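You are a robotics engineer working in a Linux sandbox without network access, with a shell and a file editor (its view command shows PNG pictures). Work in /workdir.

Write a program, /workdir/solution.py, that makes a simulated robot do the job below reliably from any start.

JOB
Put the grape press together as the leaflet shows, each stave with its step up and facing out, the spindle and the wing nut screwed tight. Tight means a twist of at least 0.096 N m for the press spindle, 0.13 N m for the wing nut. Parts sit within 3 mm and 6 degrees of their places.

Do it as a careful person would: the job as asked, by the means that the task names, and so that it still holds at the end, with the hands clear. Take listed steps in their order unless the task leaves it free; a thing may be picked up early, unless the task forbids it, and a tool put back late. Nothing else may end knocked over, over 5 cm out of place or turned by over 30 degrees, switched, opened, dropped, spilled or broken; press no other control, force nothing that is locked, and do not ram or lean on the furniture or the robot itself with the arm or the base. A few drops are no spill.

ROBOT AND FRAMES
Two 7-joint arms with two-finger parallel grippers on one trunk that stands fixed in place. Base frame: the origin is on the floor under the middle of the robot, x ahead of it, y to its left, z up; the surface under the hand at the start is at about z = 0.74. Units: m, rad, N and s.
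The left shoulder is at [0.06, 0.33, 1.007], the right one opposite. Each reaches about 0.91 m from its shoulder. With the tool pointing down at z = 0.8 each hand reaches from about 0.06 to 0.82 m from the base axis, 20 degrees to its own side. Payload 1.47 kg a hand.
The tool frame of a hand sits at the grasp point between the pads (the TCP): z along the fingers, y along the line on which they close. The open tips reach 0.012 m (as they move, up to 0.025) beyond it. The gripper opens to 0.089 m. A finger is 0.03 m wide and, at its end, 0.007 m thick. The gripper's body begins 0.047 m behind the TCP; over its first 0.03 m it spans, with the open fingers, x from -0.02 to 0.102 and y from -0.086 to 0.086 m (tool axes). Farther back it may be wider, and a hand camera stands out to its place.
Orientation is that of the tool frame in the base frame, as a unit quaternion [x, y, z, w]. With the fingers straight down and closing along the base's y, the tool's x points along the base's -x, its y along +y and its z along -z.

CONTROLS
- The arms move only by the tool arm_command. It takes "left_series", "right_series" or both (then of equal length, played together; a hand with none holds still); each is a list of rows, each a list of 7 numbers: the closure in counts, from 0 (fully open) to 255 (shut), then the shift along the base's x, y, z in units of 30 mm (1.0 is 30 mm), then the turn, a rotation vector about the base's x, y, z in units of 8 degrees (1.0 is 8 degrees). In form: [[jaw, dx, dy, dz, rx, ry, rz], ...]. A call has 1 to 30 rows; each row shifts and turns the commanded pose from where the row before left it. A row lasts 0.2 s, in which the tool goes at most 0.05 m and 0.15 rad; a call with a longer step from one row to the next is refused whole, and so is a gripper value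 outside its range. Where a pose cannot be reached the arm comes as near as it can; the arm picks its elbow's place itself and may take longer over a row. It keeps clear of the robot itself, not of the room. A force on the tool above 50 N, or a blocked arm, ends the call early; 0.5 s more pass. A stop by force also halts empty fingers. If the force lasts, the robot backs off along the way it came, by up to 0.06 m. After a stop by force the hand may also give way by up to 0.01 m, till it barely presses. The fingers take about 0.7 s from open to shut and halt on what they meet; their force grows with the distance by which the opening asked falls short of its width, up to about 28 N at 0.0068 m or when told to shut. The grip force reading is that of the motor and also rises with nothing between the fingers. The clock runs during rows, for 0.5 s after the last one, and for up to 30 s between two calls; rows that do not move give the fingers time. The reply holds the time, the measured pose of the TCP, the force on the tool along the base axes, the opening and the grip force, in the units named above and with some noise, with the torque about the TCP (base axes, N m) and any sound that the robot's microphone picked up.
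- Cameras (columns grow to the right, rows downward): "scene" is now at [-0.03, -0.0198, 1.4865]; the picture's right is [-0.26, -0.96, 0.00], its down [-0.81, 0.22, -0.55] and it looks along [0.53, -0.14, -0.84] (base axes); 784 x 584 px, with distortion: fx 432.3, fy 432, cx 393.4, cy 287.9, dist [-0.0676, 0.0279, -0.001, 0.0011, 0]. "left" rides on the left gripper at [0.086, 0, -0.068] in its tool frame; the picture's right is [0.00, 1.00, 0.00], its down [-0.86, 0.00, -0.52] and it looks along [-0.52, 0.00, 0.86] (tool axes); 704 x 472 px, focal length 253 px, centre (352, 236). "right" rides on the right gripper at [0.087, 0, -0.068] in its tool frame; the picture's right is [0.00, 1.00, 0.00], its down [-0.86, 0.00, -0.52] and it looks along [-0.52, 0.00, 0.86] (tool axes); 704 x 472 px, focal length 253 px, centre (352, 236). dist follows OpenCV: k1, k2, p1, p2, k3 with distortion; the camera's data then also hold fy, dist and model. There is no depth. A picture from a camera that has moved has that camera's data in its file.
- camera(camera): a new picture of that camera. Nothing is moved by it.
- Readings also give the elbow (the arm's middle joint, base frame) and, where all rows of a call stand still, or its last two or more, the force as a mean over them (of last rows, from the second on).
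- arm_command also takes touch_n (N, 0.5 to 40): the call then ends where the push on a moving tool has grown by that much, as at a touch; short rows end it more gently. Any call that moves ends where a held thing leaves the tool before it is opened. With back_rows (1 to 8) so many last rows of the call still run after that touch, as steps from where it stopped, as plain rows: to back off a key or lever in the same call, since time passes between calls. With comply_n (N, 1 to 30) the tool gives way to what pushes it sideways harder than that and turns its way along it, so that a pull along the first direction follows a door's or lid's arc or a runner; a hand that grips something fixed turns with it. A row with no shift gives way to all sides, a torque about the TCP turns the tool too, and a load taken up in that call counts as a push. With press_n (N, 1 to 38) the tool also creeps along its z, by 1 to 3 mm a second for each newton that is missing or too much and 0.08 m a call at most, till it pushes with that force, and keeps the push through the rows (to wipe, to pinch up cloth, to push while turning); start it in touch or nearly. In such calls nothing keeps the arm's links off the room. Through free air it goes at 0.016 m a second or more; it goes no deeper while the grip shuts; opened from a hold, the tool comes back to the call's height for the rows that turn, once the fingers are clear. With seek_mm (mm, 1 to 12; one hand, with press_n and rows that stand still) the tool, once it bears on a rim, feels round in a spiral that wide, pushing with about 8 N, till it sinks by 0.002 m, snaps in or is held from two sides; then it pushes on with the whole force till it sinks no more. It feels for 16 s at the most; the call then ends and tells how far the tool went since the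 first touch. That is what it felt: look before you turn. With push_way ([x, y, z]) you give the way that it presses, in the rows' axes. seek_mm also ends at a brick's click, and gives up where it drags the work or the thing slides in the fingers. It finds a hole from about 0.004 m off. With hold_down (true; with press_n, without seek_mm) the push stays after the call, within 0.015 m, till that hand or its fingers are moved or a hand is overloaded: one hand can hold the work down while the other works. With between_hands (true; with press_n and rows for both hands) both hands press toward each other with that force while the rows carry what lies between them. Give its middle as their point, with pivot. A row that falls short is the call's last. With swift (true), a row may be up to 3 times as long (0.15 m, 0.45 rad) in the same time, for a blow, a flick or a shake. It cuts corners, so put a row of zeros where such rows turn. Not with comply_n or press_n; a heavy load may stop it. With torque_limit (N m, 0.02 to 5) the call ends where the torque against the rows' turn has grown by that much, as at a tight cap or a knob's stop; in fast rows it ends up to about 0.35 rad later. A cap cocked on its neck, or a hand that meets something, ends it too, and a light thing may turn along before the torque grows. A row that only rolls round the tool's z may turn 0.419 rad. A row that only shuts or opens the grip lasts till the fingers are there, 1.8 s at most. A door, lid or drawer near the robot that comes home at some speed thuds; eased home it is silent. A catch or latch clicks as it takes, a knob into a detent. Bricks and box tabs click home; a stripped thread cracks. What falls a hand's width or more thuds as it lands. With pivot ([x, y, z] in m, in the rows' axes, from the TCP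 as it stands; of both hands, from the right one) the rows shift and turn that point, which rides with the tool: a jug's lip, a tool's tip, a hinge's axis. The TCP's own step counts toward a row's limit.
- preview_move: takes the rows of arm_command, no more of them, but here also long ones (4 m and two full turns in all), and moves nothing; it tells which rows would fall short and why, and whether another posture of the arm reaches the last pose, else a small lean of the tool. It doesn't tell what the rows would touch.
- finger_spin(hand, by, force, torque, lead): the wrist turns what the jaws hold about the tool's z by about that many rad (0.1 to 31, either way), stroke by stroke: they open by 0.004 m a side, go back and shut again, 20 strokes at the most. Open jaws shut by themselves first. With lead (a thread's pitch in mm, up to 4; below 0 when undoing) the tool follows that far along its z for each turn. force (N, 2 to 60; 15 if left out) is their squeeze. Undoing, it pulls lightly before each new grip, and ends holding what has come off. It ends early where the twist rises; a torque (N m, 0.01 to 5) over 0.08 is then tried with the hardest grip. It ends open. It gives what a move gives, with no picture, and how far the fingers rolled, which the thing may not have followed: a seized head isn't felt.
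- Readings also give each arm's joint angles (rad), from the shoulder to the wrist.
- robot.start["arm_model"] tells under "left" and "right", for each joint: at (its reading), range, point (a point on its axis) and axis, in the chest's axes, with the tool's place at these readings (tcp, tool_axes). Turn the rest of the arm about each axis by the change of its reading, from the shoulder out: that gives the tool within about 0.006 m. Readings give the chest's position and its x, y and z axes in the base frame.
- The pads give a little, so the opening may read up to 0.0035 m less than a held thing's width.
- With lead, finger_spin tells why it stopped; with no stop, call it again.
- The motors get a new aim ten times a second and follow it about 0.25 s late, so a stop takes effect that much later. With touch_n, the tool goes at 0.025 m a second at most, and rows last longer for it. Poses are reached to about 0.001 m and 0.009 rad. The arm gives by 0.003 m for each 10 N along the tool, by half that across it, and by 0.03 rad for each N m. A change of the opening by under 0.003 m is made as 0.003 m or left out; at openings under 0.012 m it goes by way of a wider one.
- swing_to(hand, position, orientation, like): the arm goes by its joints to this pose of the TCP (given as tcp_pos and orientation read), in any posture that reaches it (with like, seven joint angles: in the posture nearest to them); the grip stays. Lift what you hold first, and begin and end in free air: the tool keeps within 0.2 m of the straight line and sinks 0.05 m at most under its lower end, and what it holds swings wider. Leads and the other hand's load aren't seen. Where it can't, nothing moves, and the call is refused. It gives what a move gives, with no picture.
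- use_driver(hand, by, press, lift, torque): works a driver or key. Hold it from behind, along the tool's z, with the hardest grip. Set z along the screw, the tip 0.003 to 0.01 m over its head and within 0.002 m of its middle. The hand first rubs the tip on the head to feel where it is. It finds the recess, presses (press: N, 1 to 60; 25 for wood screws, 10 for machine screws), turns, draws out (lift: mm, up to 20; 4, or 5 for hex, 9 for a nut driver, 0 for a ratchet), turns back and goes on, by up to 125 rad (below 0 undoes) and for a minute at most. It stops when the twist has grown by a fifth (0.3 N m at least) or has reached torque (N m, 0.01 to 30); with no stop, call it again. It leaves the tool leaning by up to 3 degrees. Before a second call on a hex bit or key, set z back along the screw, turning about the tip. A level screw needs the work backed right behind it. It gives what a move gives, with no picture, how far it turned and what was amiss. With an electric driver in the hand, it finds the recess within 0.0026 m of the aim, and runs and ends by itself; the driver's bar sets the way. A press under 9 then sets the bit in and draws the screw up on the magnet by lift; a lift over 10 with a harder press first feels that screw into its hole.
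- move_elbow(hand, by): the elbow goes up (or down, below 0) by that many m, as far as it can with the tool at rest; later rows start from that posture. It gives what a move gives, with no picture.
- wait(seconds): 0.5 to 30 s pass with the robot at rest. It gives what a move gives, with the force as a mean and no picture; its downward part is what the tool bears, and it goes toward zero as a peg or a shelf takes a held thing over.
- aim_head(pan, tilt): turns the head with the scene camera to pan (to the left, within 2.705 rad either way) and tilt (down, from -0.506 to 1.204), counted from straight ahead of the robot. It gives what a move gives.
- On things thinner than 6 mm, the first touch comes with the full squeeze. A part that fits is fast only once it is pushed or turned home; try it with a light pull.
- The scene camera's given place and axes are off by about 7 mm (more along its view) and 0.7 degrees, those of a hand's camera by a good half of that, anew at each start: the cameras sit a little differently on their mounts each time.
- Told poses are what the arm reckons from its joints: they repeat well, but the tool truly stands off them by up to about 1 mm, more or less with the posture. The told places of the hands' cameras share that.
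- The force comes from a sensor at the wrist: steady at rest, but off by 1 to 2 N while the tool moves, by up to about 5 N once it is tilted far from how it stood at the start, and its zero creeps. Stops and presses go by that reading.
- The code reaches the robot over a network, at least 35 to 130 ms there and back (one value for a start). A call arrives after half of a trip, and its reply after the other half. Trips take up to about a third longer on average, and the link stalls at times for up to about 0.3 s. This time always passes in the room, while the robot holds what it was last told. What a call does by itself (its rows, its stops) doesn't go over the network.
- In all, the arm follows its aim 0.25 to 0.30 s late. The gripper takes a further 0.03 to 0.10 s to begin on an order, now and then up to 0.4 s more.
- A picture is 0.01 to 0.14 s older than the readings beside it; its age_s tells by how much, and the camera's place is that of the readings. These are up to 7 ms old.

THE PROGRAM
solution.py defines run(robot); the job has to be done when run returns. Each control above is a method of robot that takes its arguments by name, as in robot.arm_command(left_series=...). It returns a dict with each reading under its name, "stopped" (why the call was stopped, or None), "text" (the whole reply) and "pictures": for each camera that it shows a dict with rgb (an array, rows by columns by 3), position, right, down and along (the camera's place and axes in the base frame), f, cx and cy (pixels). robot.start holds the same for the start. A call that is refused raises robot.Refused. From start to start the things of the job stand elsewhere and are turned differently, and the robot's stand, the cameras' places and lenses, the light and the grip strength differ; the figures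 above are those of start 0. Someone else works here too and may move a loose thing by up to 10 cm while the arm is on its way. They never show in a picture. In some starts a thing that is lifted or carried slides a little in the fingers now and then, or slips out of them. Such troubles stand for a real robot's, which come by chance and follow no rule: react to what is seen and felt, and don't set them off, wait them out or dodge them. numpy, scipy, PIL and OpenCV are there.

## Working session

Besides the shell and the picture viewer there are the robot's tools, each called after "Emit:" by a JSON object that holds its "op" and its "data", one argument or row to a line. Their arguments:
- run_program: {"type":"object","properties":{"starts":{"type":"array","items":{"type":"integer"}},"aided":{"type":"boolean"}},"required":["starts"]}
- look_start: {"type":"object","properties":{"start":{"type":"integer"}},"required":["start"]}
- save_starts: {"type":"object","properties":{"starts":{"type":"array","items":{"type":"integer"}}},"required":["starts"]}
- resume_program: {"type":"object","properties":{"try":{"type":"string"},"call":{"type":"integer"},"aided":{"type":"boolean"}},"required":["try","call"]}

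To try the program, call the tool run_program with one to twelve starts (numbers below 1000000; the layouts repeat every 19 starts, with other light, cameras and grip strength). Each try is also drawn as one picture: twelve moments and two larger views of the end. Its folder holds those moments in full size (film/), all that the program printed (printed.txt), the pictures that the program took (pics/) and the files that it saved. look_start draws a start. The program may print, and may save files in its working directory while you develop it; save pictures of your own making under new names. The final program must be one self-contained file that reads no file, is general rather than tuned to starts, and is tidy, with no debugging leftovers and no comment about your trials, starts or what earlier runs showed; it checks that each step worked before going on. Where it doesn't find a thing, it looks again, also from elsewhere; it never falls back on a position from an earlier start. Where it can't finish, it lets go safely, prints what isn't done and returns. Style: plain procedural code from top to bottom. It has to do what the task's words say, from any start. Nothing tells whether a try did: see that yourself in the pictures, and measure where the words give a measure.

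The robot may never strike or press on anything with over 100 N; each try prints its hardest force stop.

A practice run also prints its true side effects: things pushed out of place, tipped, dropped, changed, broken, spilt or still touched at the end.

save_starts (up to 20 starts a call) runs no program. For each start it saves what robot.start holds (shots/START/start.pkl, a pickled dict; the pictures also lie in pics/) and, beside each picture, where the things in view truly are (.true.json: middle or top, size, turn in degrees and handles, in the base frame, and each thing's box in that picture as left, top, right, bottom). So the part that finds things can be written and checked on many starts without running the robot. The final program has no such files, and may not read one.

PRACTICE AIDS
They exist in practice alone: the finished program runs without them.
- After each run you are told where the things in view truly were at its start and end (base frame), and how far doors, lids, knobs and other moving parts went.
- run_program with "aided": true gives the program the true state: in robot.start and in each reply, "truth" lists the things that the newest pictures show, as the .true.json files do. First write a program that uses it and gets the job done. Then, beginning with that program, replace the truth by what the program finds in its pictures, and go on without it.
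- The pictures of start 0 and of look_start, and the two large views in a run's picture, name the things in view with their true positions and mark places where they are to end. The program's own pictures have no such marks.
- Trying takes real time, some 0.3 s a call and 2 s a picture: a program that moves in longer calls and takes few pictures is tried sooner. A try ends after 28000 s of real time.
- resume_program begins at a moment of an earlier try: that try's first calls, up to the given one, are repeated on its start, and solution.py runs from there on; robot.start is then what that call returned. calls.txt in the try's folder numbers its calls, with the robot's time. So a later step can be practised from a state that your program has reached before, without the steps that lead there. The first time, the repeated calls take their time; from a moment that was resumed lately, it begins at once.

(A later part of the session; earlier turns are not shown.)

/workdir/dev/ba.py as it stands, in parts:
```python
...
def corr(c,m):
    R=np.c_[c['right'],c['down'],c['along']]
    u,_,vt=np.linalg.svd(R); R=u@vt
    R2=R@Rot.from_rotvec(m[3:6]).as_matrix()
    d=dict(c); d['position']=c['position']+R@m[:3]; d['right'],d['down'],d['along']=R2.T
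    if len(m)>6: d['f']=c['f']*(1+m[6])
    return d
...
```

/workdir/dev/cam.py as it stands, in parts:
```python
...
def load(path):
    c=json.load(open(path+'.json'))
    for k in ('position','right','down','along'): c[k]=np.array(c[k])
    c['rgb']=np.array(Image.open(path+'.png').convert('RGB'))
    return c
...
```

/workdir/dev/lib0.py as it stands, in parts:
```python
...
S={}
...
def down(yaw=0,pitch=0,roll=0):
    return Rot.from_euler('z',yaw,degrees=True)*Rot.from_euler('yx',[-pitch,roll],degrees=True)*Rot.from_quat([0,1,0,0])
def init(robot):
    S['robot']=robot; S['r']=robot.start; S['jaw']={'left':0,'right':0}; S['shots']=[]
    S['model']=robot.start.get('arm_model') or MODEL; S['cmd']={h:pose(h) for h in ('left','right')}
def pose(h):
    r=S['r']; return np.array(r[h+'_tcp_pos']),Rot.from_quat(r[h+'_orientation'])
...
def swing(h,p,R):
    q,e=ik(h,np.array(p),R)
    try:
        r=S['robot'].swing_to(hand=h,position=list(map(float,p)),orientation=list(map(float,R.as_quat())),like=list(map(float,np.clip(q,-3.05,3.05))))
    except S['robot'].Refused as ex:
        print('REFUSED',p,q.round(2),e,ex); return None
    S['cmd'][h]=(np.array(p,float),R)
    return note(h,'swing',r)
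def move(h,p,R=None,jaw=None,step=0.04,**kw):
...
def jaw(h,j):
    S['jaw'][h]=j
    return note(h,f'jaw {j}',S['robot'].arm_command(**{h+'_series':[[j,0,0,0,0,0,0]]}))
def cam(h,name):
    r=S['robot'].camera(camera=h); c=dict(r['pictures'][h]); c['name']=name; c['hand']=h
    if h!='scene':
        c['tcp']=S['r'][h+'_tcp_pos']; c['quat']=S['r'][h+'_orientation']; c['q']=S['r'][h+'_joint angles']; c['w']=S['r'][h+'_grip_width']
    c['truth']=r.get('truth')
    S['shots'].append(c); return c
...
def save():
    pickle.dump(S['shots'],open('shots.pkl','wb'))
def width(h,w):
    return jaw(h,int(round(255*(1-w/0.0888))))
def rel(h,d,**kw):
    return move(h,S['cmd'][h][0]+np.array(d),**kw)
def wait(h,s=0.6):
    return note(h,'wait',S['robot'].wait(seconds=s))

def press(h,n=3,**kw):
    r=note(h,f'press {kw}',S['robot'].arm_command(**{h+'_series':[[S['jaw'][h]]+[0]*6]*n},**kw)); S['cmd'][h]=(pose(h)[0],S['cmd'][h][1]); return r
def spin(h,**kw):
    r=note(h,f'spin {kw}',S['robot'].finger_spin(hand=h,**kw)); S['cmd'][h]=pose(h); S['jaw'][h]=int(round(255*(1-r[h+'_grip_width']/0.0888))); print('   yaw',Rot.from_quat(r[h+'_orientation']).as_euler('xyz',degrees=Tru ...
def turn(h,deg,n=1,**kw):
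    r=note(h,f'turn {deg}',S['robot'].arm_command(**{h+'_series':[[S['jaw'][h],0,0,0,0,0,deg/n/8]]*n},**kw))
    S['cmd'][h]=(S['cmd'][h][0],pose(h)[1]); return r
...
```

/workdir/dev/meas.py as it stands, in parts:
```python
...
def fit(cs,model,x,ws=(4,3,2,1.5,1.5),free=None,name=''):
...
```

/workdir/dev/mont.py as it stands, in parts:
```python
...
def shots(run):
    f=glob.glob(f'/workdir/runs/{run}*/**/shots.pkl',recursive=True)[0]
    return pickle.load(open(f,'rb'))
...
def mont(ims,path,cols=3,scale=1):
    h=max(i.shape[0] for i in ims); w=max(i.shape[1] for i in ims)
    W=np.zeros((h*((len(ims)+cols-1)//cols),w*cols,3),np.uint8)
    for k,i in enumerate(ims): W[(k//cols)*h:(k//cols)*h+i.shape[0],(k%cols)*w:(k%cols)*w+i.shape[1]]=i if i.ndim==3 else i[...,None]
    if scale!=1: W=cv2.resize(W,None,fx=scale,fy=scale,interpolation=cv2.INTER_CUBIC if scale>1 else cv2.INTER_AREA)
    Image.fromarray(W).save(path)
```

View /workdir/pics/a.png

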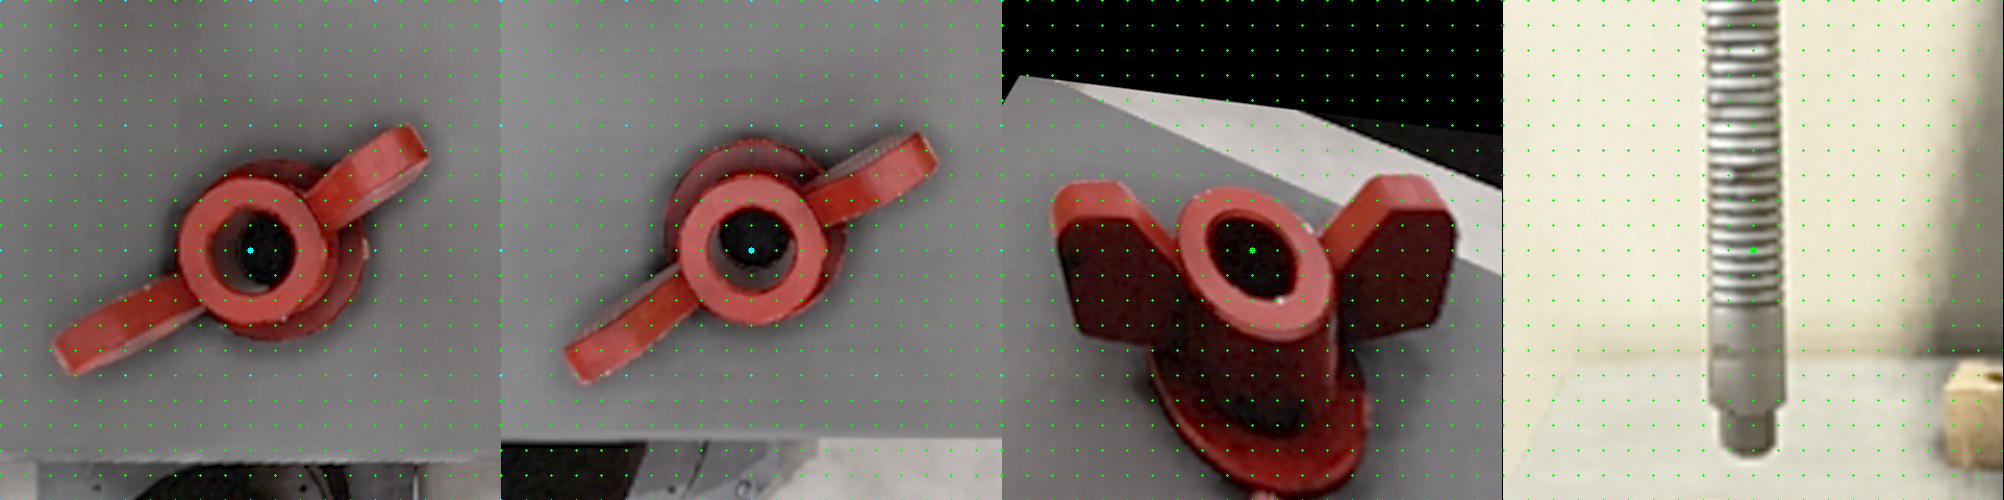

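```bash
cd /workdir; cat > dev/e7.py <<'E'
def run(robot):
    init(robot); h='right'
    S['jaw'][h]=184
    C=np.array([0.5122,-0.1904,0])
    r=spin(h,by=15,lead=2,torque=0.13); print([l for l in r['text'].split('\n') if not l.startswith(('left_','right_','chest'))])
    move(h,[*C[:2],pose(h)[0][2]],down(180)); jaw(h,255); wait(h)
    for i in range(10):
        r=turn(h,-2)
        if abs(r['right_ft_torque'][2])>0.17: break
    width(h,0.05); rel(h,[0,0,0.05]); cam(h,'spindle'); move(h,S['cmd'][h][0],down(90)); cam(h,'spindle')
    width(h,0.06)
    P=np.array([0.3817,-0.3837,0])
    swing(h,P+[0,0,0.96],down(-160))
    move(h,P+[0,0,0.796-0.008+0.024]); jaw(h,255)
    move(h,P+[0,0,1.02])
    move(h,C+[0,0,1.02]); move(h,C+[0,0,1.005])
    r=move(h,C+[0,0,0.97],touch_n=3,step=0.003)
    if r['stopped']: press(h,press_n=5,seek_mm=3)
    r=move(h,[*pose(h)[0][:2],0.881],touch_n=4,step=0.005); width(h,0.045); rel(h,[0,0,0.12]); cam(h,'plate')
    swing(h,[0.35,-0.5,1.1],down(90))
    h='left'; C=np.array([0.5122,-0.1893,0])
    for k in range(2):
        B=np.array([[0.4453,0.2178,0],[0.594,0.337,0]][k])
        az=np.degrees(np.arctan2(B[1]-0.33,B[0]-0.06))
        R=down(az+180,-20); z=R.apply([0,0,1])
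        width(h,0.075)
        swing(h,B+[0,0,0.93],R)
        if k==1:
            c=cam(h,'block'); break
        move(h,B+[0,0,0.7688-0.014]-z*0.0226); jaw(h,255); cam(h,'gripped')
        rel(h,[0,0,0.22]); cam(h,'held')
        R=down(131,-20); z=R.apply([0,0,1])
        swing(h,C+[0,0,0.96]-z*0.0226,R); move(h,C+[0,0,0.947]-z*0.0226); cam(h,'over')
        r=move(h,C+[0,0,0.93]-z*0.0226,touch_n=3,step=0.003)
        if r['stopped']: press(h,press_n=5,seek_mm=3,push_way=[0,0,-1])
        r=move(h,[*pose(h)[0][:2],0.87],touch_n=4,step=0.005); cam(h,'down'); width(h,0.06); rel(h,[0,0,0.1]); cam(h,'placed')
    save()
E
cat dev/lib0.py dev/e7.py > solution.py
```

```text
(no output)
```

Emit:
{"op": "resume_program", "data": {
  "try": "007_start0",
  "call": 77,
  "aided": true
}}

```text
start 0: the program ran to its end; ended at 307 s after 50 calls; force stops 0; side effects: none; picture: runs/009_start0/film.png
truly, at the start (base frame, m): press base middle [0.499, -0.19, 0.774], turned -90.0 degrees; drain disc middle [0.357, -0.57, 0.748], turned 14.0 degrees; pocket hoop middle [0.545, -0.44, 0.751], turned -90.0 degrees; oak stave middle [0.539, 0.227, 0.798], turned -92.0 degrees; oak stave middle [0.538, 0.177, 0.798], turned -92.0 degrees; oak stave middle [0.536, 0.127, 0.798], turned -92.0 degrees; oak stave middle [0.534, 0.077, 0.798], turned -92.0 degrees; oak stave middle [0.532, 0.027, 0.798], turned -92.0 degrees; oak stave middle [0.53, -0.023, 0.798], turned -92.0 degrees; oak stave middle [0.599, 0.225, 0.798], turned -92.0 degrees; oak stave middle [0.598, 0.175, 0.798], turned -92.0 degrees; oak stave middle [0.596, 0.125, 0.798], turned -92.0 degrees; oak stave middle [0.594, 0.075, 0.798], turned -92.0 degrees; oak stave middle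 [0.592, 0.025, 0.798], turned -92.0 degrees; oak stave middle [0.59, -0.025, 0.798], turned -92.0 degrees; top hoop middle [0.373, 0.066, 0.75], turned -82.0 degrees
truly, at the end (base frame, m): press base middle [0.499, -0.19, 0.774], turned -90.0 degrees; pocket hoop middle [0.512, -0.19, 0.791], turned -90.0 degrees; oak stave middle [0.539, 0.227, 0.798], turned -92.0 degrees; oak stave middle [0.538, 0.177, 0.798], turned -92.0 degrees; oak stave middle [0.536, 0.127, 0.798], turned -92.0 degrees; oak stave middle [0.534, 0.077, 0.798], turned -92.0 degrees; oak stave middle [0.532, 0.027, 0.798], turned -92.0 degrees; oak stave middle [0.53, -0.023, 0.798], turned -92.0 degrees; oak stave middle [0.599, 0.225, 0.798], turned -92.0 degrees; oak stave middle [0.598, 0.175, 0.798], turned -92.0 degrees; oak stave middle [0.596, 0.125, 0.798], turned -92.0 degrees; oak stave middle [0.594, 0.075, 0.798], turned -92.0 degrees; oak stave middle [0.592, 0.025, 0.798], turned -92.0 degrees; oak stave middle [0.59, -0.025, 0.798], turned -92.0 degrees; top hoop middle [0.373, 0.066, 0.75], turned -82.0 degrees; pressing plate middle [0.512, -0.19, 0.824], turned -92.0 degrees
0.3838, 0.8122] F [-0.7, 0.1, -0.4] T [-0.01, -0.07, 0.01] w 0.0353 27.9 
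move r 253.0 [0.381, -0.3839, 1.0202] F [-0.1, 0.0, -1.4] T [-0.01, -0.01, 0.0] w 0.0353 28.2 
move r 255.2 [0.5127, -0.1906, 1.0198] F [-0.2, 0.0, -1.5] T [0.0, -0.03, 0.0] w 0.0353 27.6 
move r 256.4 [0.512, -0.1904, 1.0055] F [-0.1, 0.0, -1.9] T [-0.01, -0.01, 0.0] w 0.0353 27.6 
move r 259.7 [0.5125, -0.1903, 0.9702] F [0.0, 0.3, -1.6] T [-0.05, 0.0, 0.01] w 0.0353 27.7 
move r 264.3 [0.5125, -0.1906, 0.8818] F [0.1, -0.1, -1.5] T [0.01, 0.02, 0.01] w 0.0353 27.7 
jaw 126 r 265.3 [0.5126, -0.1906, 0.882] F [0.1, -0.2, -0.2] T [0.02, 0.02, 0.01] w 0.0447 0.1 
move r 266.9 [0.5125, -0.1903, 1.0025] F [0.2, -0.1, -0.5] T [0.0, 0.03, 0.0] w 0.0447 0.0 
swing r 269.8 [0.351, -0.4995, 1.1] F [0.1, 0.1, 0.1] T [-0.02, 0.02, 0.01] w 0.0447 0.0 
jaw 40 l 270.8 [0.3502, 0.1999, 1.0798] F [-0.2, -0.2, -0.4] T [0.04, -0.04, 0.01] w 0.0748 0.1 
swing l 273.9 [0.4451, 0.2185, 0.9301] F [0.0, -0.1, -0.4] T [0.01, -0.05, 0.01] w 0.0748 0.0 
move l 275.7 [0.4375, 0.2199, 0.7764] F [0.0, -0.3, -0.6] T [0.05, -0.05, 0.02] w 0.0748 0.1 
jaw 255 l 277.2 [0.4376, 0.22, 0.7766] F [-0.1, 0.0, -0.9] T [0.0, -0.08, 0.01] w 0.0481 27.6 
move l 279.5 [0.4375, 0.2198, 0.9965] F [-0.2, -0.1, -1.1] T [0.01, -0.07, 0.01] w 0.0481 28.1 
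swing l 281.6 [0.5072, -0.1848, 0.9811] F [-0.2, -0.3, -1.2] T [0.03, -0.06, 0.02] w 0.0481 27.2 
move l 282.7 [0.5074, -0.1832, 0.9687] F [-0.5, -0.1, -1.2] T [0.0, -0.12, 0.04] w 0.0481 27.8 
move l 284.5 [0.5067, -0.1837, 0.9593] F [-0.9, 0.1, -1.1] T [0.03, -0.06, 0.03] w 0.0481 28.0 ['stopped in row 5 (left hand): TOUCH']
press {'press_n': 5, 'seek_mm': 3, 'push_way': [0, 0, -1]} l 300.3 [0.5046, -0.1821, 0.8884] F [0.7, -1.4, -0.1] T [0.01, -0.03, 0.02] w 0.0481 27.5 ['the left tool went since the first touch: [-0.0019, 0.0015, -0.0002]', 'stopped in row 3 (left hand): it sank and bears again, or is held from two sides; the commanded pose is now the measured one']
move l 301.4 [0.5047, -0.1821, 0.8884] F [0.0, -0.5, 0.1] T [0.03, -0.03, 0.03] w 0.0481 27.8 ['stopped in row 2 (left hand): TOUCH']
jaw 83 l 302.4 [0.5046, -0.1821, 0.8882] F [-0.2, -0.2, -0.8] T [0.0, -0.07, 0.03] w 0.0605 0.1 
move l 304.1 [0.5043, -0.182, 0.9887] F [-0.2, -0.8, -0.7] T [0.08, -0.06, 0.04] w 0.0605 0.0 
jaw 40 l 305.2 [0.5043, -0.1821, 0.9886] F [-0.1, -0.8, -0.8] T [0.08, -0.05, 0.04] w 0.0752 0.2 
swing l 306.9 [0.593, 0.3379, 0.9296] F [-0.1, -0.4, -0.8] T [0.08, -0.06, 0.03] w 0.0752 0.3
```

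```bash
cd /workdir; head -16 runs/009*/printed.txt | cut -c1-500; python3 - <<'E'
import sys; sys.path.insert(0,'dev')
from meas import *
m=pickle.load(open('dev/m0.pkl','rb'))
s=[corr(c,m[c['hand']]) for c in shots('009')]
fit(s[:2],circ,[0.512,-0.1905,0.927,0.006],name='top')
fit(s[-1:],circ,[0.594,0.337,0.7688,0.025],ws=(8,8,6,5,4,3,2,1.5),free=[0,1],name='block2')
fit(s[-2:-1],circ,[0.512,-0.189,0.881,0.025],ws=(4,3,2,1.5),free=[0,1,2],name='block1')
mont([gam(c['rgb'][30:470,150:554],0.6) for c in s[-5:]],'pics/a.png',5,1)
E
```

```text
spin {'by': 15, 'lead': 2, 'torque': 0.13} r 226.8 [0.512, -0.1901, 0.9312] F [-0.2, 0.0, 0.0] T [-0.01, -0.02, 0.0] w 0.0248 0.1 ['fingers rolled: 5.428', 'strokes: 4', 'stopped: the twist at the wrist rose to the torque asked for']
   yaw [180.   -1.3 -38.5] [0.185, 0.042, 0.126, 2.101, -0.03, 0.988, 0.998]
['time: 226.8', 'head pan, tilt: [-0.267, 0.991]', 'fingers rolled: 5.428', 'strokes: 4', 'stopped: the twist at the wrist rose to the torque asked for']
move r 228.9 [0.5124, -0.1908, 0.9312] F [-0.2, 0.0, 0.0] T [0.0, -0.04, 0.0] w 0.0248 0.1 
jaw 255 r 229.9 [0.5118, -0.1906, 0.9312] F [-1.4, 1.8, 0.1] T [0.02, -0.08, 0.0] w 0.016 28.0 
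wait r 231.1 [0.5118, -0.1906, 0.9312] F [-1.6, 2.2, 0.0] T [0.05, -0.04, 0.01] w 0.016 28.1 
turn -2 r 231.9 [0.512, -0.1906, 0.9312] F [-0.1, 1.1, 0.1] T [0.03, -0.02, 0.07] w 0.016 28.1 
turn -2 r 232.7 [0.5117, -0.1906, 0.9312] F [-1.0, 1.0, 0.0] T [0.0, -0.06, 0.05] w 0.0155 28.3 
turn -2 r 233.4 [0.5118, -0.1906, 0.9312] F [-0.2, 0.6, -0.2] T [0.0, -0.01, 0.06] w 0.0155 27.8 
turn -2 r 234.2 [0.5116, -0.1905, 0.9312] F [-0.4, 0.3, -0.1] T [0.07, -0.01, 0.1] w 0.0155 27.8 
turn -2 r 235.1 [0.5119, -0.1906, 0.9312] F [-1.5, 1.2, -0.1] T [0.02, 0.03, 0.11] w 0.0155 27.8 
turn -2 r 235.8 [0.5118, -0.1906, 0.9311] F [-0.3, 0.9, 0.1] T [-0.01, -0.03, 0.17] w 0.0155 27.7 
turn -2 r 236.6 [0.5118, -0.1906, 0.9311] F [0.0, 0.8, 0.0] T [0.01, 0.01, 0.16] w 0.0155 27.9 
turn -2 r 237.4 [0.5116, -0.1906, 0.9311] F [0.6, 2.7, -0.1] T [-0.02, -0.04, 0.19] w 0.0155 27.5 
jaw 111 r 238.6 [0.5116, -0.1911, 0.9308] F [-0.3, 0.1, 0.0] T [-0.01, -0.05, 0.01] w 0.05 0.1 
move r 239.9 [0.5121, -0.1908, 0.9809] F [-0.3, 0.0, -0.1] T [-0.01, -0.04, 0.0] w 0.05 0.1 
top [ 512.73 -190.47  926.32    6.21] n 120 med 0.24
block2 [592.58 342.57 768.8   25.  ] n 60 med 0.18
block1 [ 513.35 -189.65  886.28   25.  ] n 60 med 0.13
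```

View /workdir/pics/a.png

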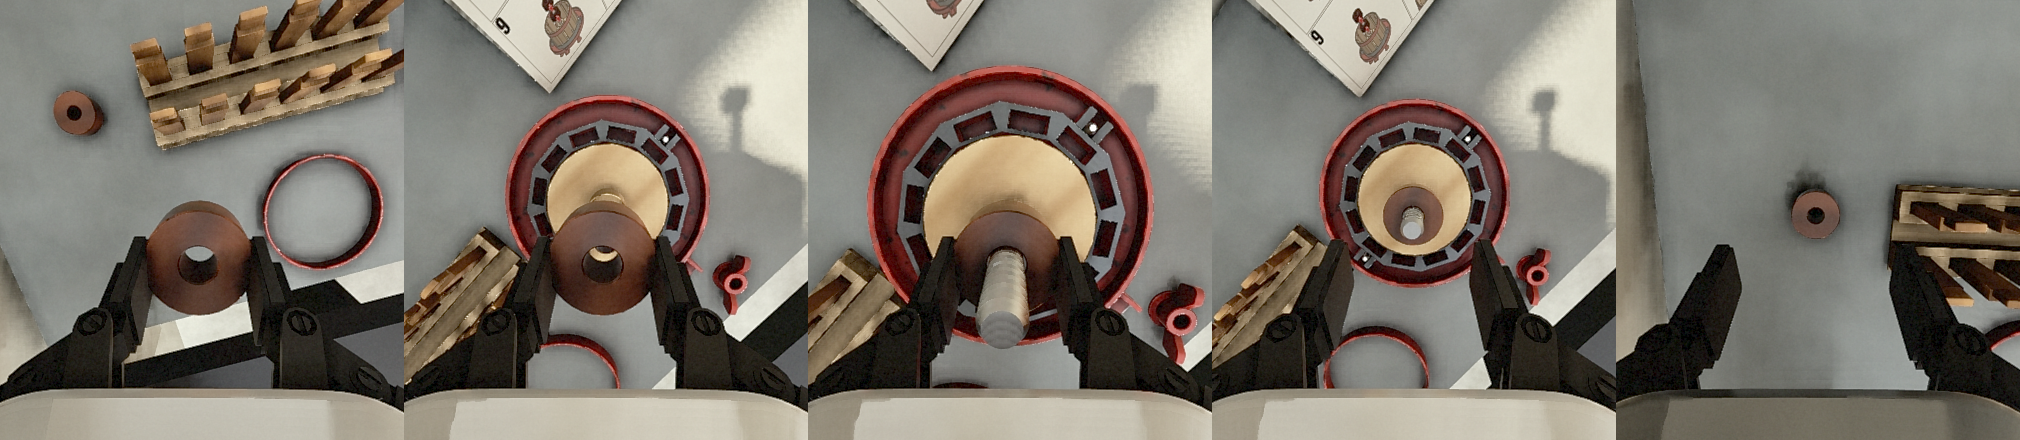

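```bash
cd /workdir; tail -2 runs/009_start0/calls.txt; cat > dev/e8.py <<'E'
def run(robot):
    init(robot)
    h='left'; C=np.array([0.5115,-0.1885,0]); S['jaw'][h]=40
    B=np.array([0.5926,0.3426,0])
    R=down(181,-20); z=R.apply([0,0,1])
    swing(h,B+[0,0,0.9],R)
    move(h,B+[0,0,0.7688-0.014]-z*0.0226); jaw(h,255)
    rel(h,[0,0,0.22])
    R=down(131,-20); z=R.apply([0,0,1])
    swing(h,C+[0,0,0.96]-z*0.0226,R); move(h,C+[0,0,0.947]-z*0.0226)
    r=move(h,C+[0,0,0.93]-z*0.0226,touch_n=3,step=0.003)
    if r['stopped']: press(h,press_n=5,seek_mm=3,push_way=[0,0,-1])
    else: r=move(h,[*pose(h)[0][:2],0.87],touch_n=4,step=0.005)
    width(h,0.06); rel(h,[0,0,0.08])
    swing(h,[0.35,0.2,1.08],down(-80))
    h='right'; N=np.array([0.3129,-0.2154,0]); C=np.array([0.5124,-0.1904,0])
    width(h,0.05)
    swing(h,N+[0,0,0.85],down(120.5))
    move(h,N+[0,0,0.748+0.0245]); jaw(h,255); cam(h,'gripped'); move(h,N+[0,0,0.99]); cam(h,'held')
    swing(h,C+[0,0,0.99],down(-70)); move(h,C+[0,0,0.965]); cam(h,'over')
    r=move(h,C+[0,0,0.93],touch_n=3,step=0.002); wait(h); cam(h,'touch')
    press(h,press_n=5,seek_mm=3); wait(h); cam(h,'seek')
    for i in range(6):
        r=turn(h,-30,3,torque_limit=0.1)
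    cam(h,'turned')
    save()
E
cat dev/lib0.py dev/e8.py > solution.py
```

```text
126 306.9 s swing_to
127 307.0 s camera
```

Emit:
{"op": "resume_program", "data": {
  "try": "009_start0",
  "call": 127,
  "aided": true
}}

```text
start 0: the program ran to its end; ended at 373 s after 34 calls; force stops 0; side effects: pr nut is still touched; picture: runs/010_start0/film.png
truly, at the start (base frame, m): press base middle [0.499, -0.19, 0.774], turned -90.0 degrees; drain disc middle [0.357, -0.57, 0.748], turned 14.0 degrees; pocket hoop middle [0.545, -0.44, 0.751], turned -90.0 degrees; oak stave middle [0.539, 0.227, 0.798], turned -92.0 degrees; oak stave middle [0.538, 0.177, 0.798], turned -92.0 degrees; oak stave middle [0.536, 0.127, 0.798], turned -92.0 degrees; oak stave middle [0.534, 0.077, 0.798], turned -92.0 degrees; oak stave middle [0.532, 0.027, 0.798], turned -92.0 degrees; oak stave middle [0.53, -0.023, 0.798], turned -92.0 degrees; oak stave middle [0.599, 0.225, 0.798], turned -92.0 degrees; oak stave middle [0.598, 0.175, 0.798], turned -92.0 degrees; oak stave middle [0.596, 0.125, 0.798], turned -92.0 degrees; oak stave middle [0.594, 0.075, 0.798], turned -92.0 degrees; oak stave middle [0.592, 0.025, 0.798], turned -92.0 degrees; oak stave middle [0.59, -0.025, 0.798], turned -92.0 degrees; top hoop middle [0.373, 0.066, 0.75], turned -82.0 degrees
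truly, at the end (base frame, m): press base middle [0.499, -0.19, 0.774], turned -90.0 degrees; pocket hoop middle [0.512, -0.19, 0.791], turned -90.0 degrees; oak stave middle [0.539, 0.227, 0.798], turned -92.0 degrees; oak stave middle [0.538, 0.177, 0.798], turned -92.0 degrees; oak stave middle [0.536, 0.127, 0.798], turned -92.0 degrees; oak stave middle [0.534, 0.077, 0.798], turned -92.0 degrees; oak stave middle [0.532, 0.027, 0.798], turned -92.0 degrees; oak stave middle [0.53, -0.023, 0.798], turned -92.0 degrees; oak stave middle [0.599, 0.225, 0.798], turned -92.0 degrees; oak stave middle [0.598, 0.175, 0.798], turned -92.0 degrees; oak stave middle [0.596, 0.125, 0.798], turned -92.0 degrees; oak stave middle [0.594, 0.075, 0.798], turned -92.0 degrees; oak stave middle [0.592, 0.025, 0.798], turned -92.0 degrees; oak stave middle [0.59, -0.025, 0.798], turned -92.0 degrees; top hoop middle [0.373, 0.066, 0.75], turned -82.0 degrees; pressing plate middle [0.512, -0.19, 0.824], turned -92.0 degrees
.5069, -0.1838, 0.9608] F [0.3, -1.7, -0.8] T [0.0, -0.1, 0.03] w 0.0521 27.8 ['stopped in row 5 (left hand): TOUCH']
press {'press_n': 5, 'seek_mm': 3, 'push_way': [0, 0, -1]} l 323.8 [0.5086, -0.1857, 0.9166] F [0.0, -0.5, 0.3] T [0.01, -0.06, 0.05] w 0.0521 28.0 ['the left tool went since the first touch: [0.0019, -0.0021, -0.0439]', 'stopped in row 3 (left hand): it sank and bears again, or is held from two sides; the commanded pose is now the measured one']
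jaw 83 l 324.7 [0.5086, -0.1857, 0.9164] F [-0.2, -0.3, -0.4] T [0.04, -0.05, 0.04] w 0.0601 0.1 
move l 326.1 [0.5086, -0.1861, 0.9964] F [-0.2, -0.2, -0.5] T [0.02, -0.06, 0.02] w 0.0601 0.0 
swing l 329.3 [0.3499, 0.1999, 1.0796] F [-0.2, -0.5, -0.7] T [0.09, -0.05, 0.01] w 0.0601 0.1 
jaw 111 r 330.2 [0.3508, -0.4996, 1.1001] F [-0.1, 0.1, -0.5] T [-0.01, -0.02, 0.0] w 0.0496 0.0 
swing r 332.1 [0.3133, -0.215, 0.8498] F [0.3, 0.0, -0.2] T [0.01, 0.04, 0.0] w 0.0496 0.0 
move r 333.5 [0.3128, -0.215, 0.7723] F [0.1, 0.1, -0.4] T [-0.01, 0.03, 0.0] w 0.0496 0.0 
jaw 255 r 334.6 [0.3127, -0.2151, 0.7723] F [-0.4, -0.4, -0.1] T [-0.01, 0.04, 0.01] w 0.03 28.0 
move r 336.9 [0.313, -0.2152, 0.9903] F [0.1, 0.1, -1.9] T [-0.02, 0.01, -0.01] w 0.03 28.3 
swing r 342.0 [0.5129, -0.1902, 0.9901] F [-0.2, -0.2, -1.5] T [0.02, -0.03, 0.0] w 0.03 28.1 
move r 343.1 [0.512, -0.1904, 0.9649] F [-0.1, -0.1, -1.6] T [0.01, -0.03, 0.0] w 0.03 28.4 
move r 345.5 [0.512, -0.1901, 0.9521] F [0.3, 0.0, -2.5] T [0.05, 0.03, 0.0] w 0.03 28.2 ['stopped in row 8 (right hand): TOUCH']
wait r 346.6 [0.512, -0.1901, 0.9522] F [-0.1, -0.2, -3.1] T [0.07, 0.01, 0.0] w 0.03 27.9 
press {'press_n': 5, 'seek_mm': 3} r 363.9 [0.5119, -0.19, 0.9517] F [-1.4, -0.8, 4.7] T [-0.07, 0.08, 0.0] w 0.03 27.8 ['the right tool went since the first touch: [-0.0003, 0.0001, -0.0005]']
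wait r 365.0 [0.512, -0.19, 0.9517] F [-1.2, -0.9, 4.5] T [-0.04, 0.1, 0.0] w 0.03 27.5 
turn -30 r 366.7 [0.512, -0.1902, 0.9516] F [0.8, -1.2, 3.9] T [0.01, 0.08, 0.01] w 0.03 27.9 
turn -30 r 367.9 [0.5118, -0.19, 0.9514] F [0.8, -1.0, 3.9] T [0.02, 0.09, 0.01] w 0.03 28.4 
turn -30 r 369.0 [0.5118, -0.1901, 0.9512] F [1.0, -0.6, 2.3] T [-0.05, 0.01, 0.01] w 0.03 27.9 
turn -30 r 370.2 [0.5118, -0.1901, 0.951] F [2.3, -0.3, 3.1] T [-0.12, -0.04, 0.01] w 0.03 27.8 
turn -30 r 371.4 [0.5118, -0.1901, 0.9509] F [2.1, -1.0, 3.3] T [-0.01, 0.03, 0.01] w 0.03 27.8 
turn -30 r 372.6 [0.5119, -0.1903, 0.9506] F [2.1, -0.5, 3.1] T [-0.04, 0.06, 0.01] w 0.03 28.0
```

```bash
cd /workdir; tail -2 runs/010_start0/calls.txt; sed -n 7,9p runs/010*/printed.txt | cut -c1-300; python3 - <<'E'
import sys; sys.path.insert(0,'dev')
from meas import *
s=shots('010')
mont([gam(c['rgb'][130:470,180:524],0.6) for c in s[-5:]],'pics/a.png',5,1.15)
E
```

```text
160 372.6 s arm_command
161 372.6 s camera
move l 318.2 [0.5069, -0.1838, 0.9608] F [0.3, -1.7, -0.8] T [0.0, -0.1, 0.03] w 0.0521 27.8 ['stopped in row 5 (left hand): TOUCH']
press {'press_n': 5, 'seek_mm': 3, 'push_way': [0, 0, -1]} l 323.8 [0.5086, -0.1857, 0.9166] F [0.0, -0.5, 0.3] T [0.01, -0.06, 0.05] w 0.0521 28.0 ['the left tool went since the first touch: [0.0019, -0.0021, -0.0439]', 'stopped in row 3 (left hand): it sank and bears again, or is held from two sid
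jaw 83 l 324.7 [0.5086, -0.1857, 0.9164] F [-0.2, -0.3, -0.4] T [0.04, -0.05, 0.04] w 0.0601 0.1 
```

View /workdir/pics/a.png

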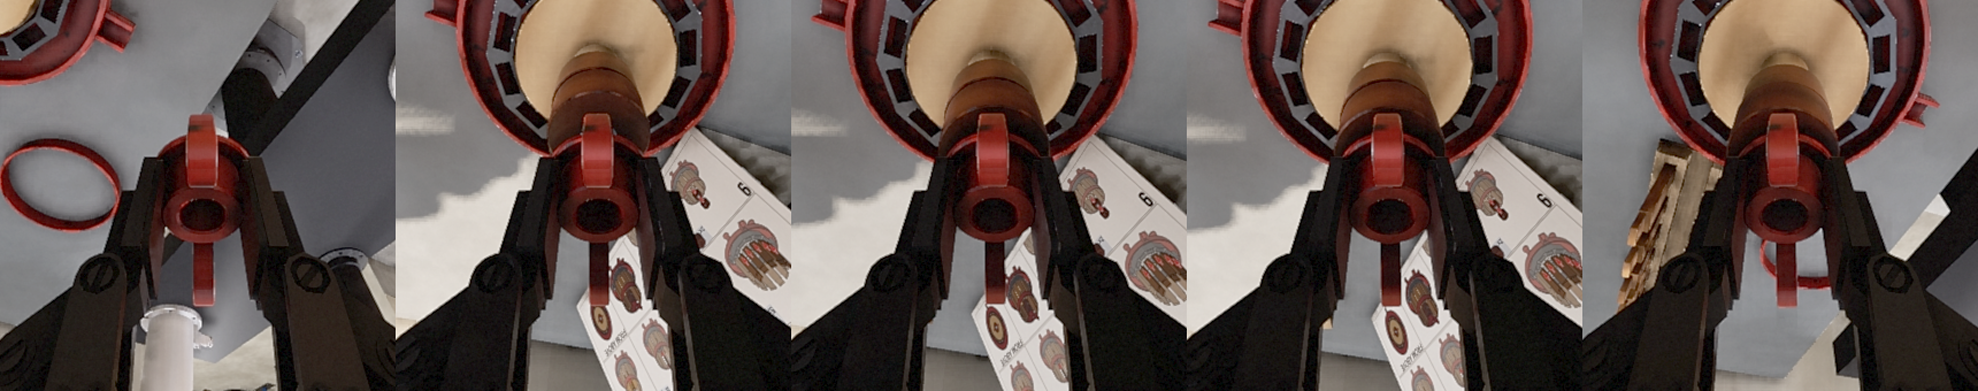

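```bash
cd /workdir; ls; ls dev runs; cat dev/lib0.py
```

```text
dev
pics
runs
shots
solution.py
start0
dev:
ba.py
cam.py
e1.py
e2.py
e3.py
e4.py
e5.py
e6.py
e7.py
e8.py
lib0.py
m0.pkl
meas.py
mont.py

runs:
002_start0
003_start0
004_start0
005_start0
006_start0
007_start0
008_start0
009_start0
010_start0
import numpy as np, time, pickle
from scipy.spatial.transform import Rotation as Rot
S={}
MODEL={'left': {'at': [0.73583, -0.24016, -0.06789, 1.96402, -0.01658, 1.41616, -2.46964], 'range': [[-3.05433, 3.05433], [-2.02458, 2.05949], [-3.05433, 3.05433], [-0.05236, 3.15905], [-3.05433, 3.05433], [-1.65806, 3.10669], [-3.05433, 3.05433]], 'point': [[0.06, 0.33, 0.0], [0.06, 0.33, 0.0], [0.0083, 0.3768, 0.2846], [0.0484, 0.3453, 0.297], [0.3233, 0.1281, 0.3212], [0.3233, 0.1281, 0.3212], [0.3829, 0.0807, 0.2243]], 'axis': [[0.0, 0.0, -1.0], [0.6712, 0.7413, 0.0], [0.1763, -0.1597, -0.9713], [0.6208, 0.7838, -0.0161], [-0.7731, 0.6155, 0.153], [0.6229, 0.7823, 0.0003], [-0.001, 0.0004, 1.0]], 'slides': [False, False, False, False, False, False, False], 'tcp': [0.383, 0.0806, 0.0745], 'tool_axes': [[-1.0, 0.0005, -0.001], [0.0005, 1.0, -0.0004], [0.001, -0.0004, -1.0]]}, 'right': {'at': [1.29294, -0.7388, -0.75363, 2.23228, -0.48171, 1.5043, -2.41972], 'range': [[-3.05433, 3.05433], [-2.02458, 2.05949], [-3.05433, 3.05433], [-0.05236, 3.15905], [-3.05433, 3.05433], [-1.65806, 3.10669], [-3.05433, 3.05433]], 'point': [[0.06, -0.33, 0.0], [0.06, -0.33, 0.0], [0.0059, -0.5197, 0.2166], [0.0482, -0.5024, 0.2424], [0.3319, -0.3006, 0.2881], [0.3319, -0.3006, 0.2881], [0.3891, -0.2506, 0.1911]], 'axis': [[0.0, 0.0, 1.0], [-0.9616, 0.2743, 0.0], [-0.1847, -0.6476, 0.7393], [-0.5624, 0.6865, 0.4608], [0.7494, 0.6587, -0.0667], [-0.6603, 0.751, -0.0017], [0.0008, -0.0015, -1.0]], 'slides':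 [False, False, False, False, False, False, False], 'tcp': [0.3892, -0.2508, 0.0413], 'tool_axes': [[-1.0, 0.0007, -0.0008], [0.0007, 1.0, -0.0015], [0.0008, -0.0015, -1.0]]}}
def down(yaw=0,pitch=0,roll=0):
    return Rot.from_euler('z',yaw,degrees=True)*Rot.from_euler('yx',[-pitch,roll],degrees=True)*Rot.from_quat([0,1,0,0])
def init(robot):
    S['robot']=robot; S['r']=robot.start; S['jaw']={'left':0,'right':0}; S['shots']=[]
    S['model']=robot.start.get('arm_model') or MODEL; S['cmd']={h:pose(h) for h in ('left','right')}
def pose(h):
    r=S['r']; return np.array(r[h+'_tcp_pos']),Rot.from_quat(r[h+'_orientation'])
def fk(h,q):
    m=S['model'][h]; R=np.eye(3); t=np.zeros(3); pts=[]; axs=[]
    for i in range(7):
        a=np.array(m['axis'][i]); p=np.array(m['point'][i])+[0,0,1.007]
        pts.append(R@p+t); axs.append(R@a)
        Ri=Rot.from_rotvec(a/np.linalg.norm(a)*(q[i]-m['at'][i])).as_matrix()
        t=t+R@(p-Ri@p); R=R@Ri
    return R@(np.array(m['tcp'])+[0,0,1.007])+t,R@np.array(m['tool_axes']).T,np.array(pts),np.array(axs)
def ik(h,p,R):
    sg=-1 if h=='left' else 1
    sh=np.array([0.06,0.33 if h=='left' else -0.33])
    az=np.arctan2(p[1]-sh[1],p[0]-sh[0]); x=R.apply([1,0,0])
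    yaw=np.arctan2(x[1],x[0])
    best=None
    q7=(az-yaw+np.pi)%(2*np.pi)-np.pi
    for q7 in (q7,-q7):
      q=np.array([sg*az,0,0,1.9,0,1.3,q7])
      for it in range(40):
        t,M,pts,axs=fk(h,q)
        e=np.r_[p-t,(R*Rot.from_matrix(M).inv()).as_rotvec()]
        J=np.vstack([np.cross(axs,t-pts).T,axs.T]); J[:,2]=0
        dq=J.T@np.linalg.solve(J@J.T+1e-4*np.eye(6),e); q+=dq*min(1,0.4/(abs(dq).max()+1e-9))
      if best is None or np.linalg.norm(e)<best[0]-1e-4: best=(np.linalg.norm(e),q)
    q=best[1]; q[6]=(q[6]+np.pi)%(2*np.pi)-np.pi
    return q,best[0]
def note(h,tag,r):
    S['r']=r
    extra=[l for l in r['text'].split('\n') if not l.startswith(('left_','right_','chest','head','time','stops so','left joints','right joints'))]
    print(tag,h[0],r['time'],r[h+'_tcp_pos'],'F',r[h+'_wrist_force'],'T',r[h+'_ft_torque'],'w',r[h+'_grip_width'],r[h+'_grasp_force'],[e.replace('; the commanded pose now lies on the row\'s line, as far along as the tool got','').replace('the force on the tool changed by as much as was asked','TOUCH') for e in extra if 'mean force' not in e] or '')
    return r
def swing(h,p,R):
    q,e=ik(h,np.array(p),R)
    try:
        r=S['robot'].swing_to(hand=h,position=list(map(float,p)),orientation=list(map(float,R.as_quat())),like=list(map(float,np.clip(q,-3.05,3.05))))
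    except S['robot'].Refused as ex:
        print('REFUSED',p,q.round(2),e,ex); return None
    S['cmd'][h]=(np.array(p,float),R)
    return note(h,'swing',r)
def move(h,p,R=None,jaw=None,step=0.04,**kw):
    p0,R0=S['cmd'][h]
    if R is None: R=R0
    if jaw is not None: S['jaw'][h]=jaw
    d=np.array(p)-p0; w=(R*R0.inv()).as_rotvec()
    n=min(30,int(max(np.linalg.norm(d)/step,np.linalg.norm(w)/0.13))+1)
    row=[S['jaw'][h]]+list(map(float,d/n/0.03))+list(map(float,np.degrees(w)/n/8))
    r=note(h,'move',S['robot'].arm_command(**{h+'_series':[row]*n+[[row[0]]+[0]*6]*min(30-n,2)},**kw))
    S['cmd'][h]=(pose(h)[0],R) if r['stopped'] else (np.array(p,float),R)
    return r
def jaw(h,j):
    S['jaw'][h]=j
    return note(h,f'jaw {j}',S['robot'].arm_command(**{h+'_series':[[j,0,0,0,0,0,0]]}))
def cam(h,name):
    r=S['robot'].camera(camera=h); c=dict(r['pictures'][h]); c['name']=name; c['hand']=h
    if h!='scene':
        c['tcp']=S['r'][h+'_tcp_pos']; c['quat']=S['r'][h+'_orientation']; c['q']=S['r'][h+'_joint angles']; c['w']=S['r'][h+'_grip_width']
    c['truth']=r.get('truth')
    S['shots'].append(c); return c
def view(h,target,dist,yaw,pitch,name,row=150):
    R=down(yaw,pitch)
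    d=np.array([-0.52,0,0.854])+np.array([-0.854,0,-0.52])*(row-236)/253; d/=np.linalg.norm(d)
    p=np.array(target)-R.apply(d)*dist-R.apply([0.086,0,-0.068])
    if swing(h,p,R) is not None:
        S['robot'].wait(seconds=0.5); cam(h,name)
def save():
    pickle.dump(S['shots'],open('shots.pkl','wb'))
def width(h,w):
    return jaw(h,int(round(255*(1-w/0.0888))))
def rel(h,d,**kw):
    return move(h,S['cmd'][h][0]+np.array(d),**kw)
def wait(h,s=0.6):
    return note(h,'wait',S['robot'].wait(seconds=s))

def press(h,n=3,**kw):
    r=note(h,f'press {kw}',S['robot'].arm_command(**{h+'_series':[[S['jaw'][h]]+[0]*6]*n},**kw)); S['cmd'][h]=(pose(h)[0],S['cmd'][h][1]); return r
def spin(h,**kw):
    r=note(h,f'spin {kw}',S['robot'].finger_spin(hand=h,**kw)); S['cmd'][h]=pose(h); S['jaw'][h]=int(round(255*(1-r[h+'_grip_width']/0.0888))); print('   yaw',Rot.from_quat(r[h+'_orientation']).as_euler('xyz',degrees=True).round(1),r[h+'_joint angles']); return r
def turn(h,deg,n=1,**kw):
    r=note(h,f'turn {deg}',S['robot'].arm_command(**{h+'_series':[[S['jaw'][h],0,0,0,0,0,deg/n/8]]*n},**kw))
    S['cmd'][h]=(S['cmd'][h][0],pose(h)[1]); return r
def tipdepth(w): return 0.012+np.sqrt(0.055**2-(w/2-0.009)**2)-0.042
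```

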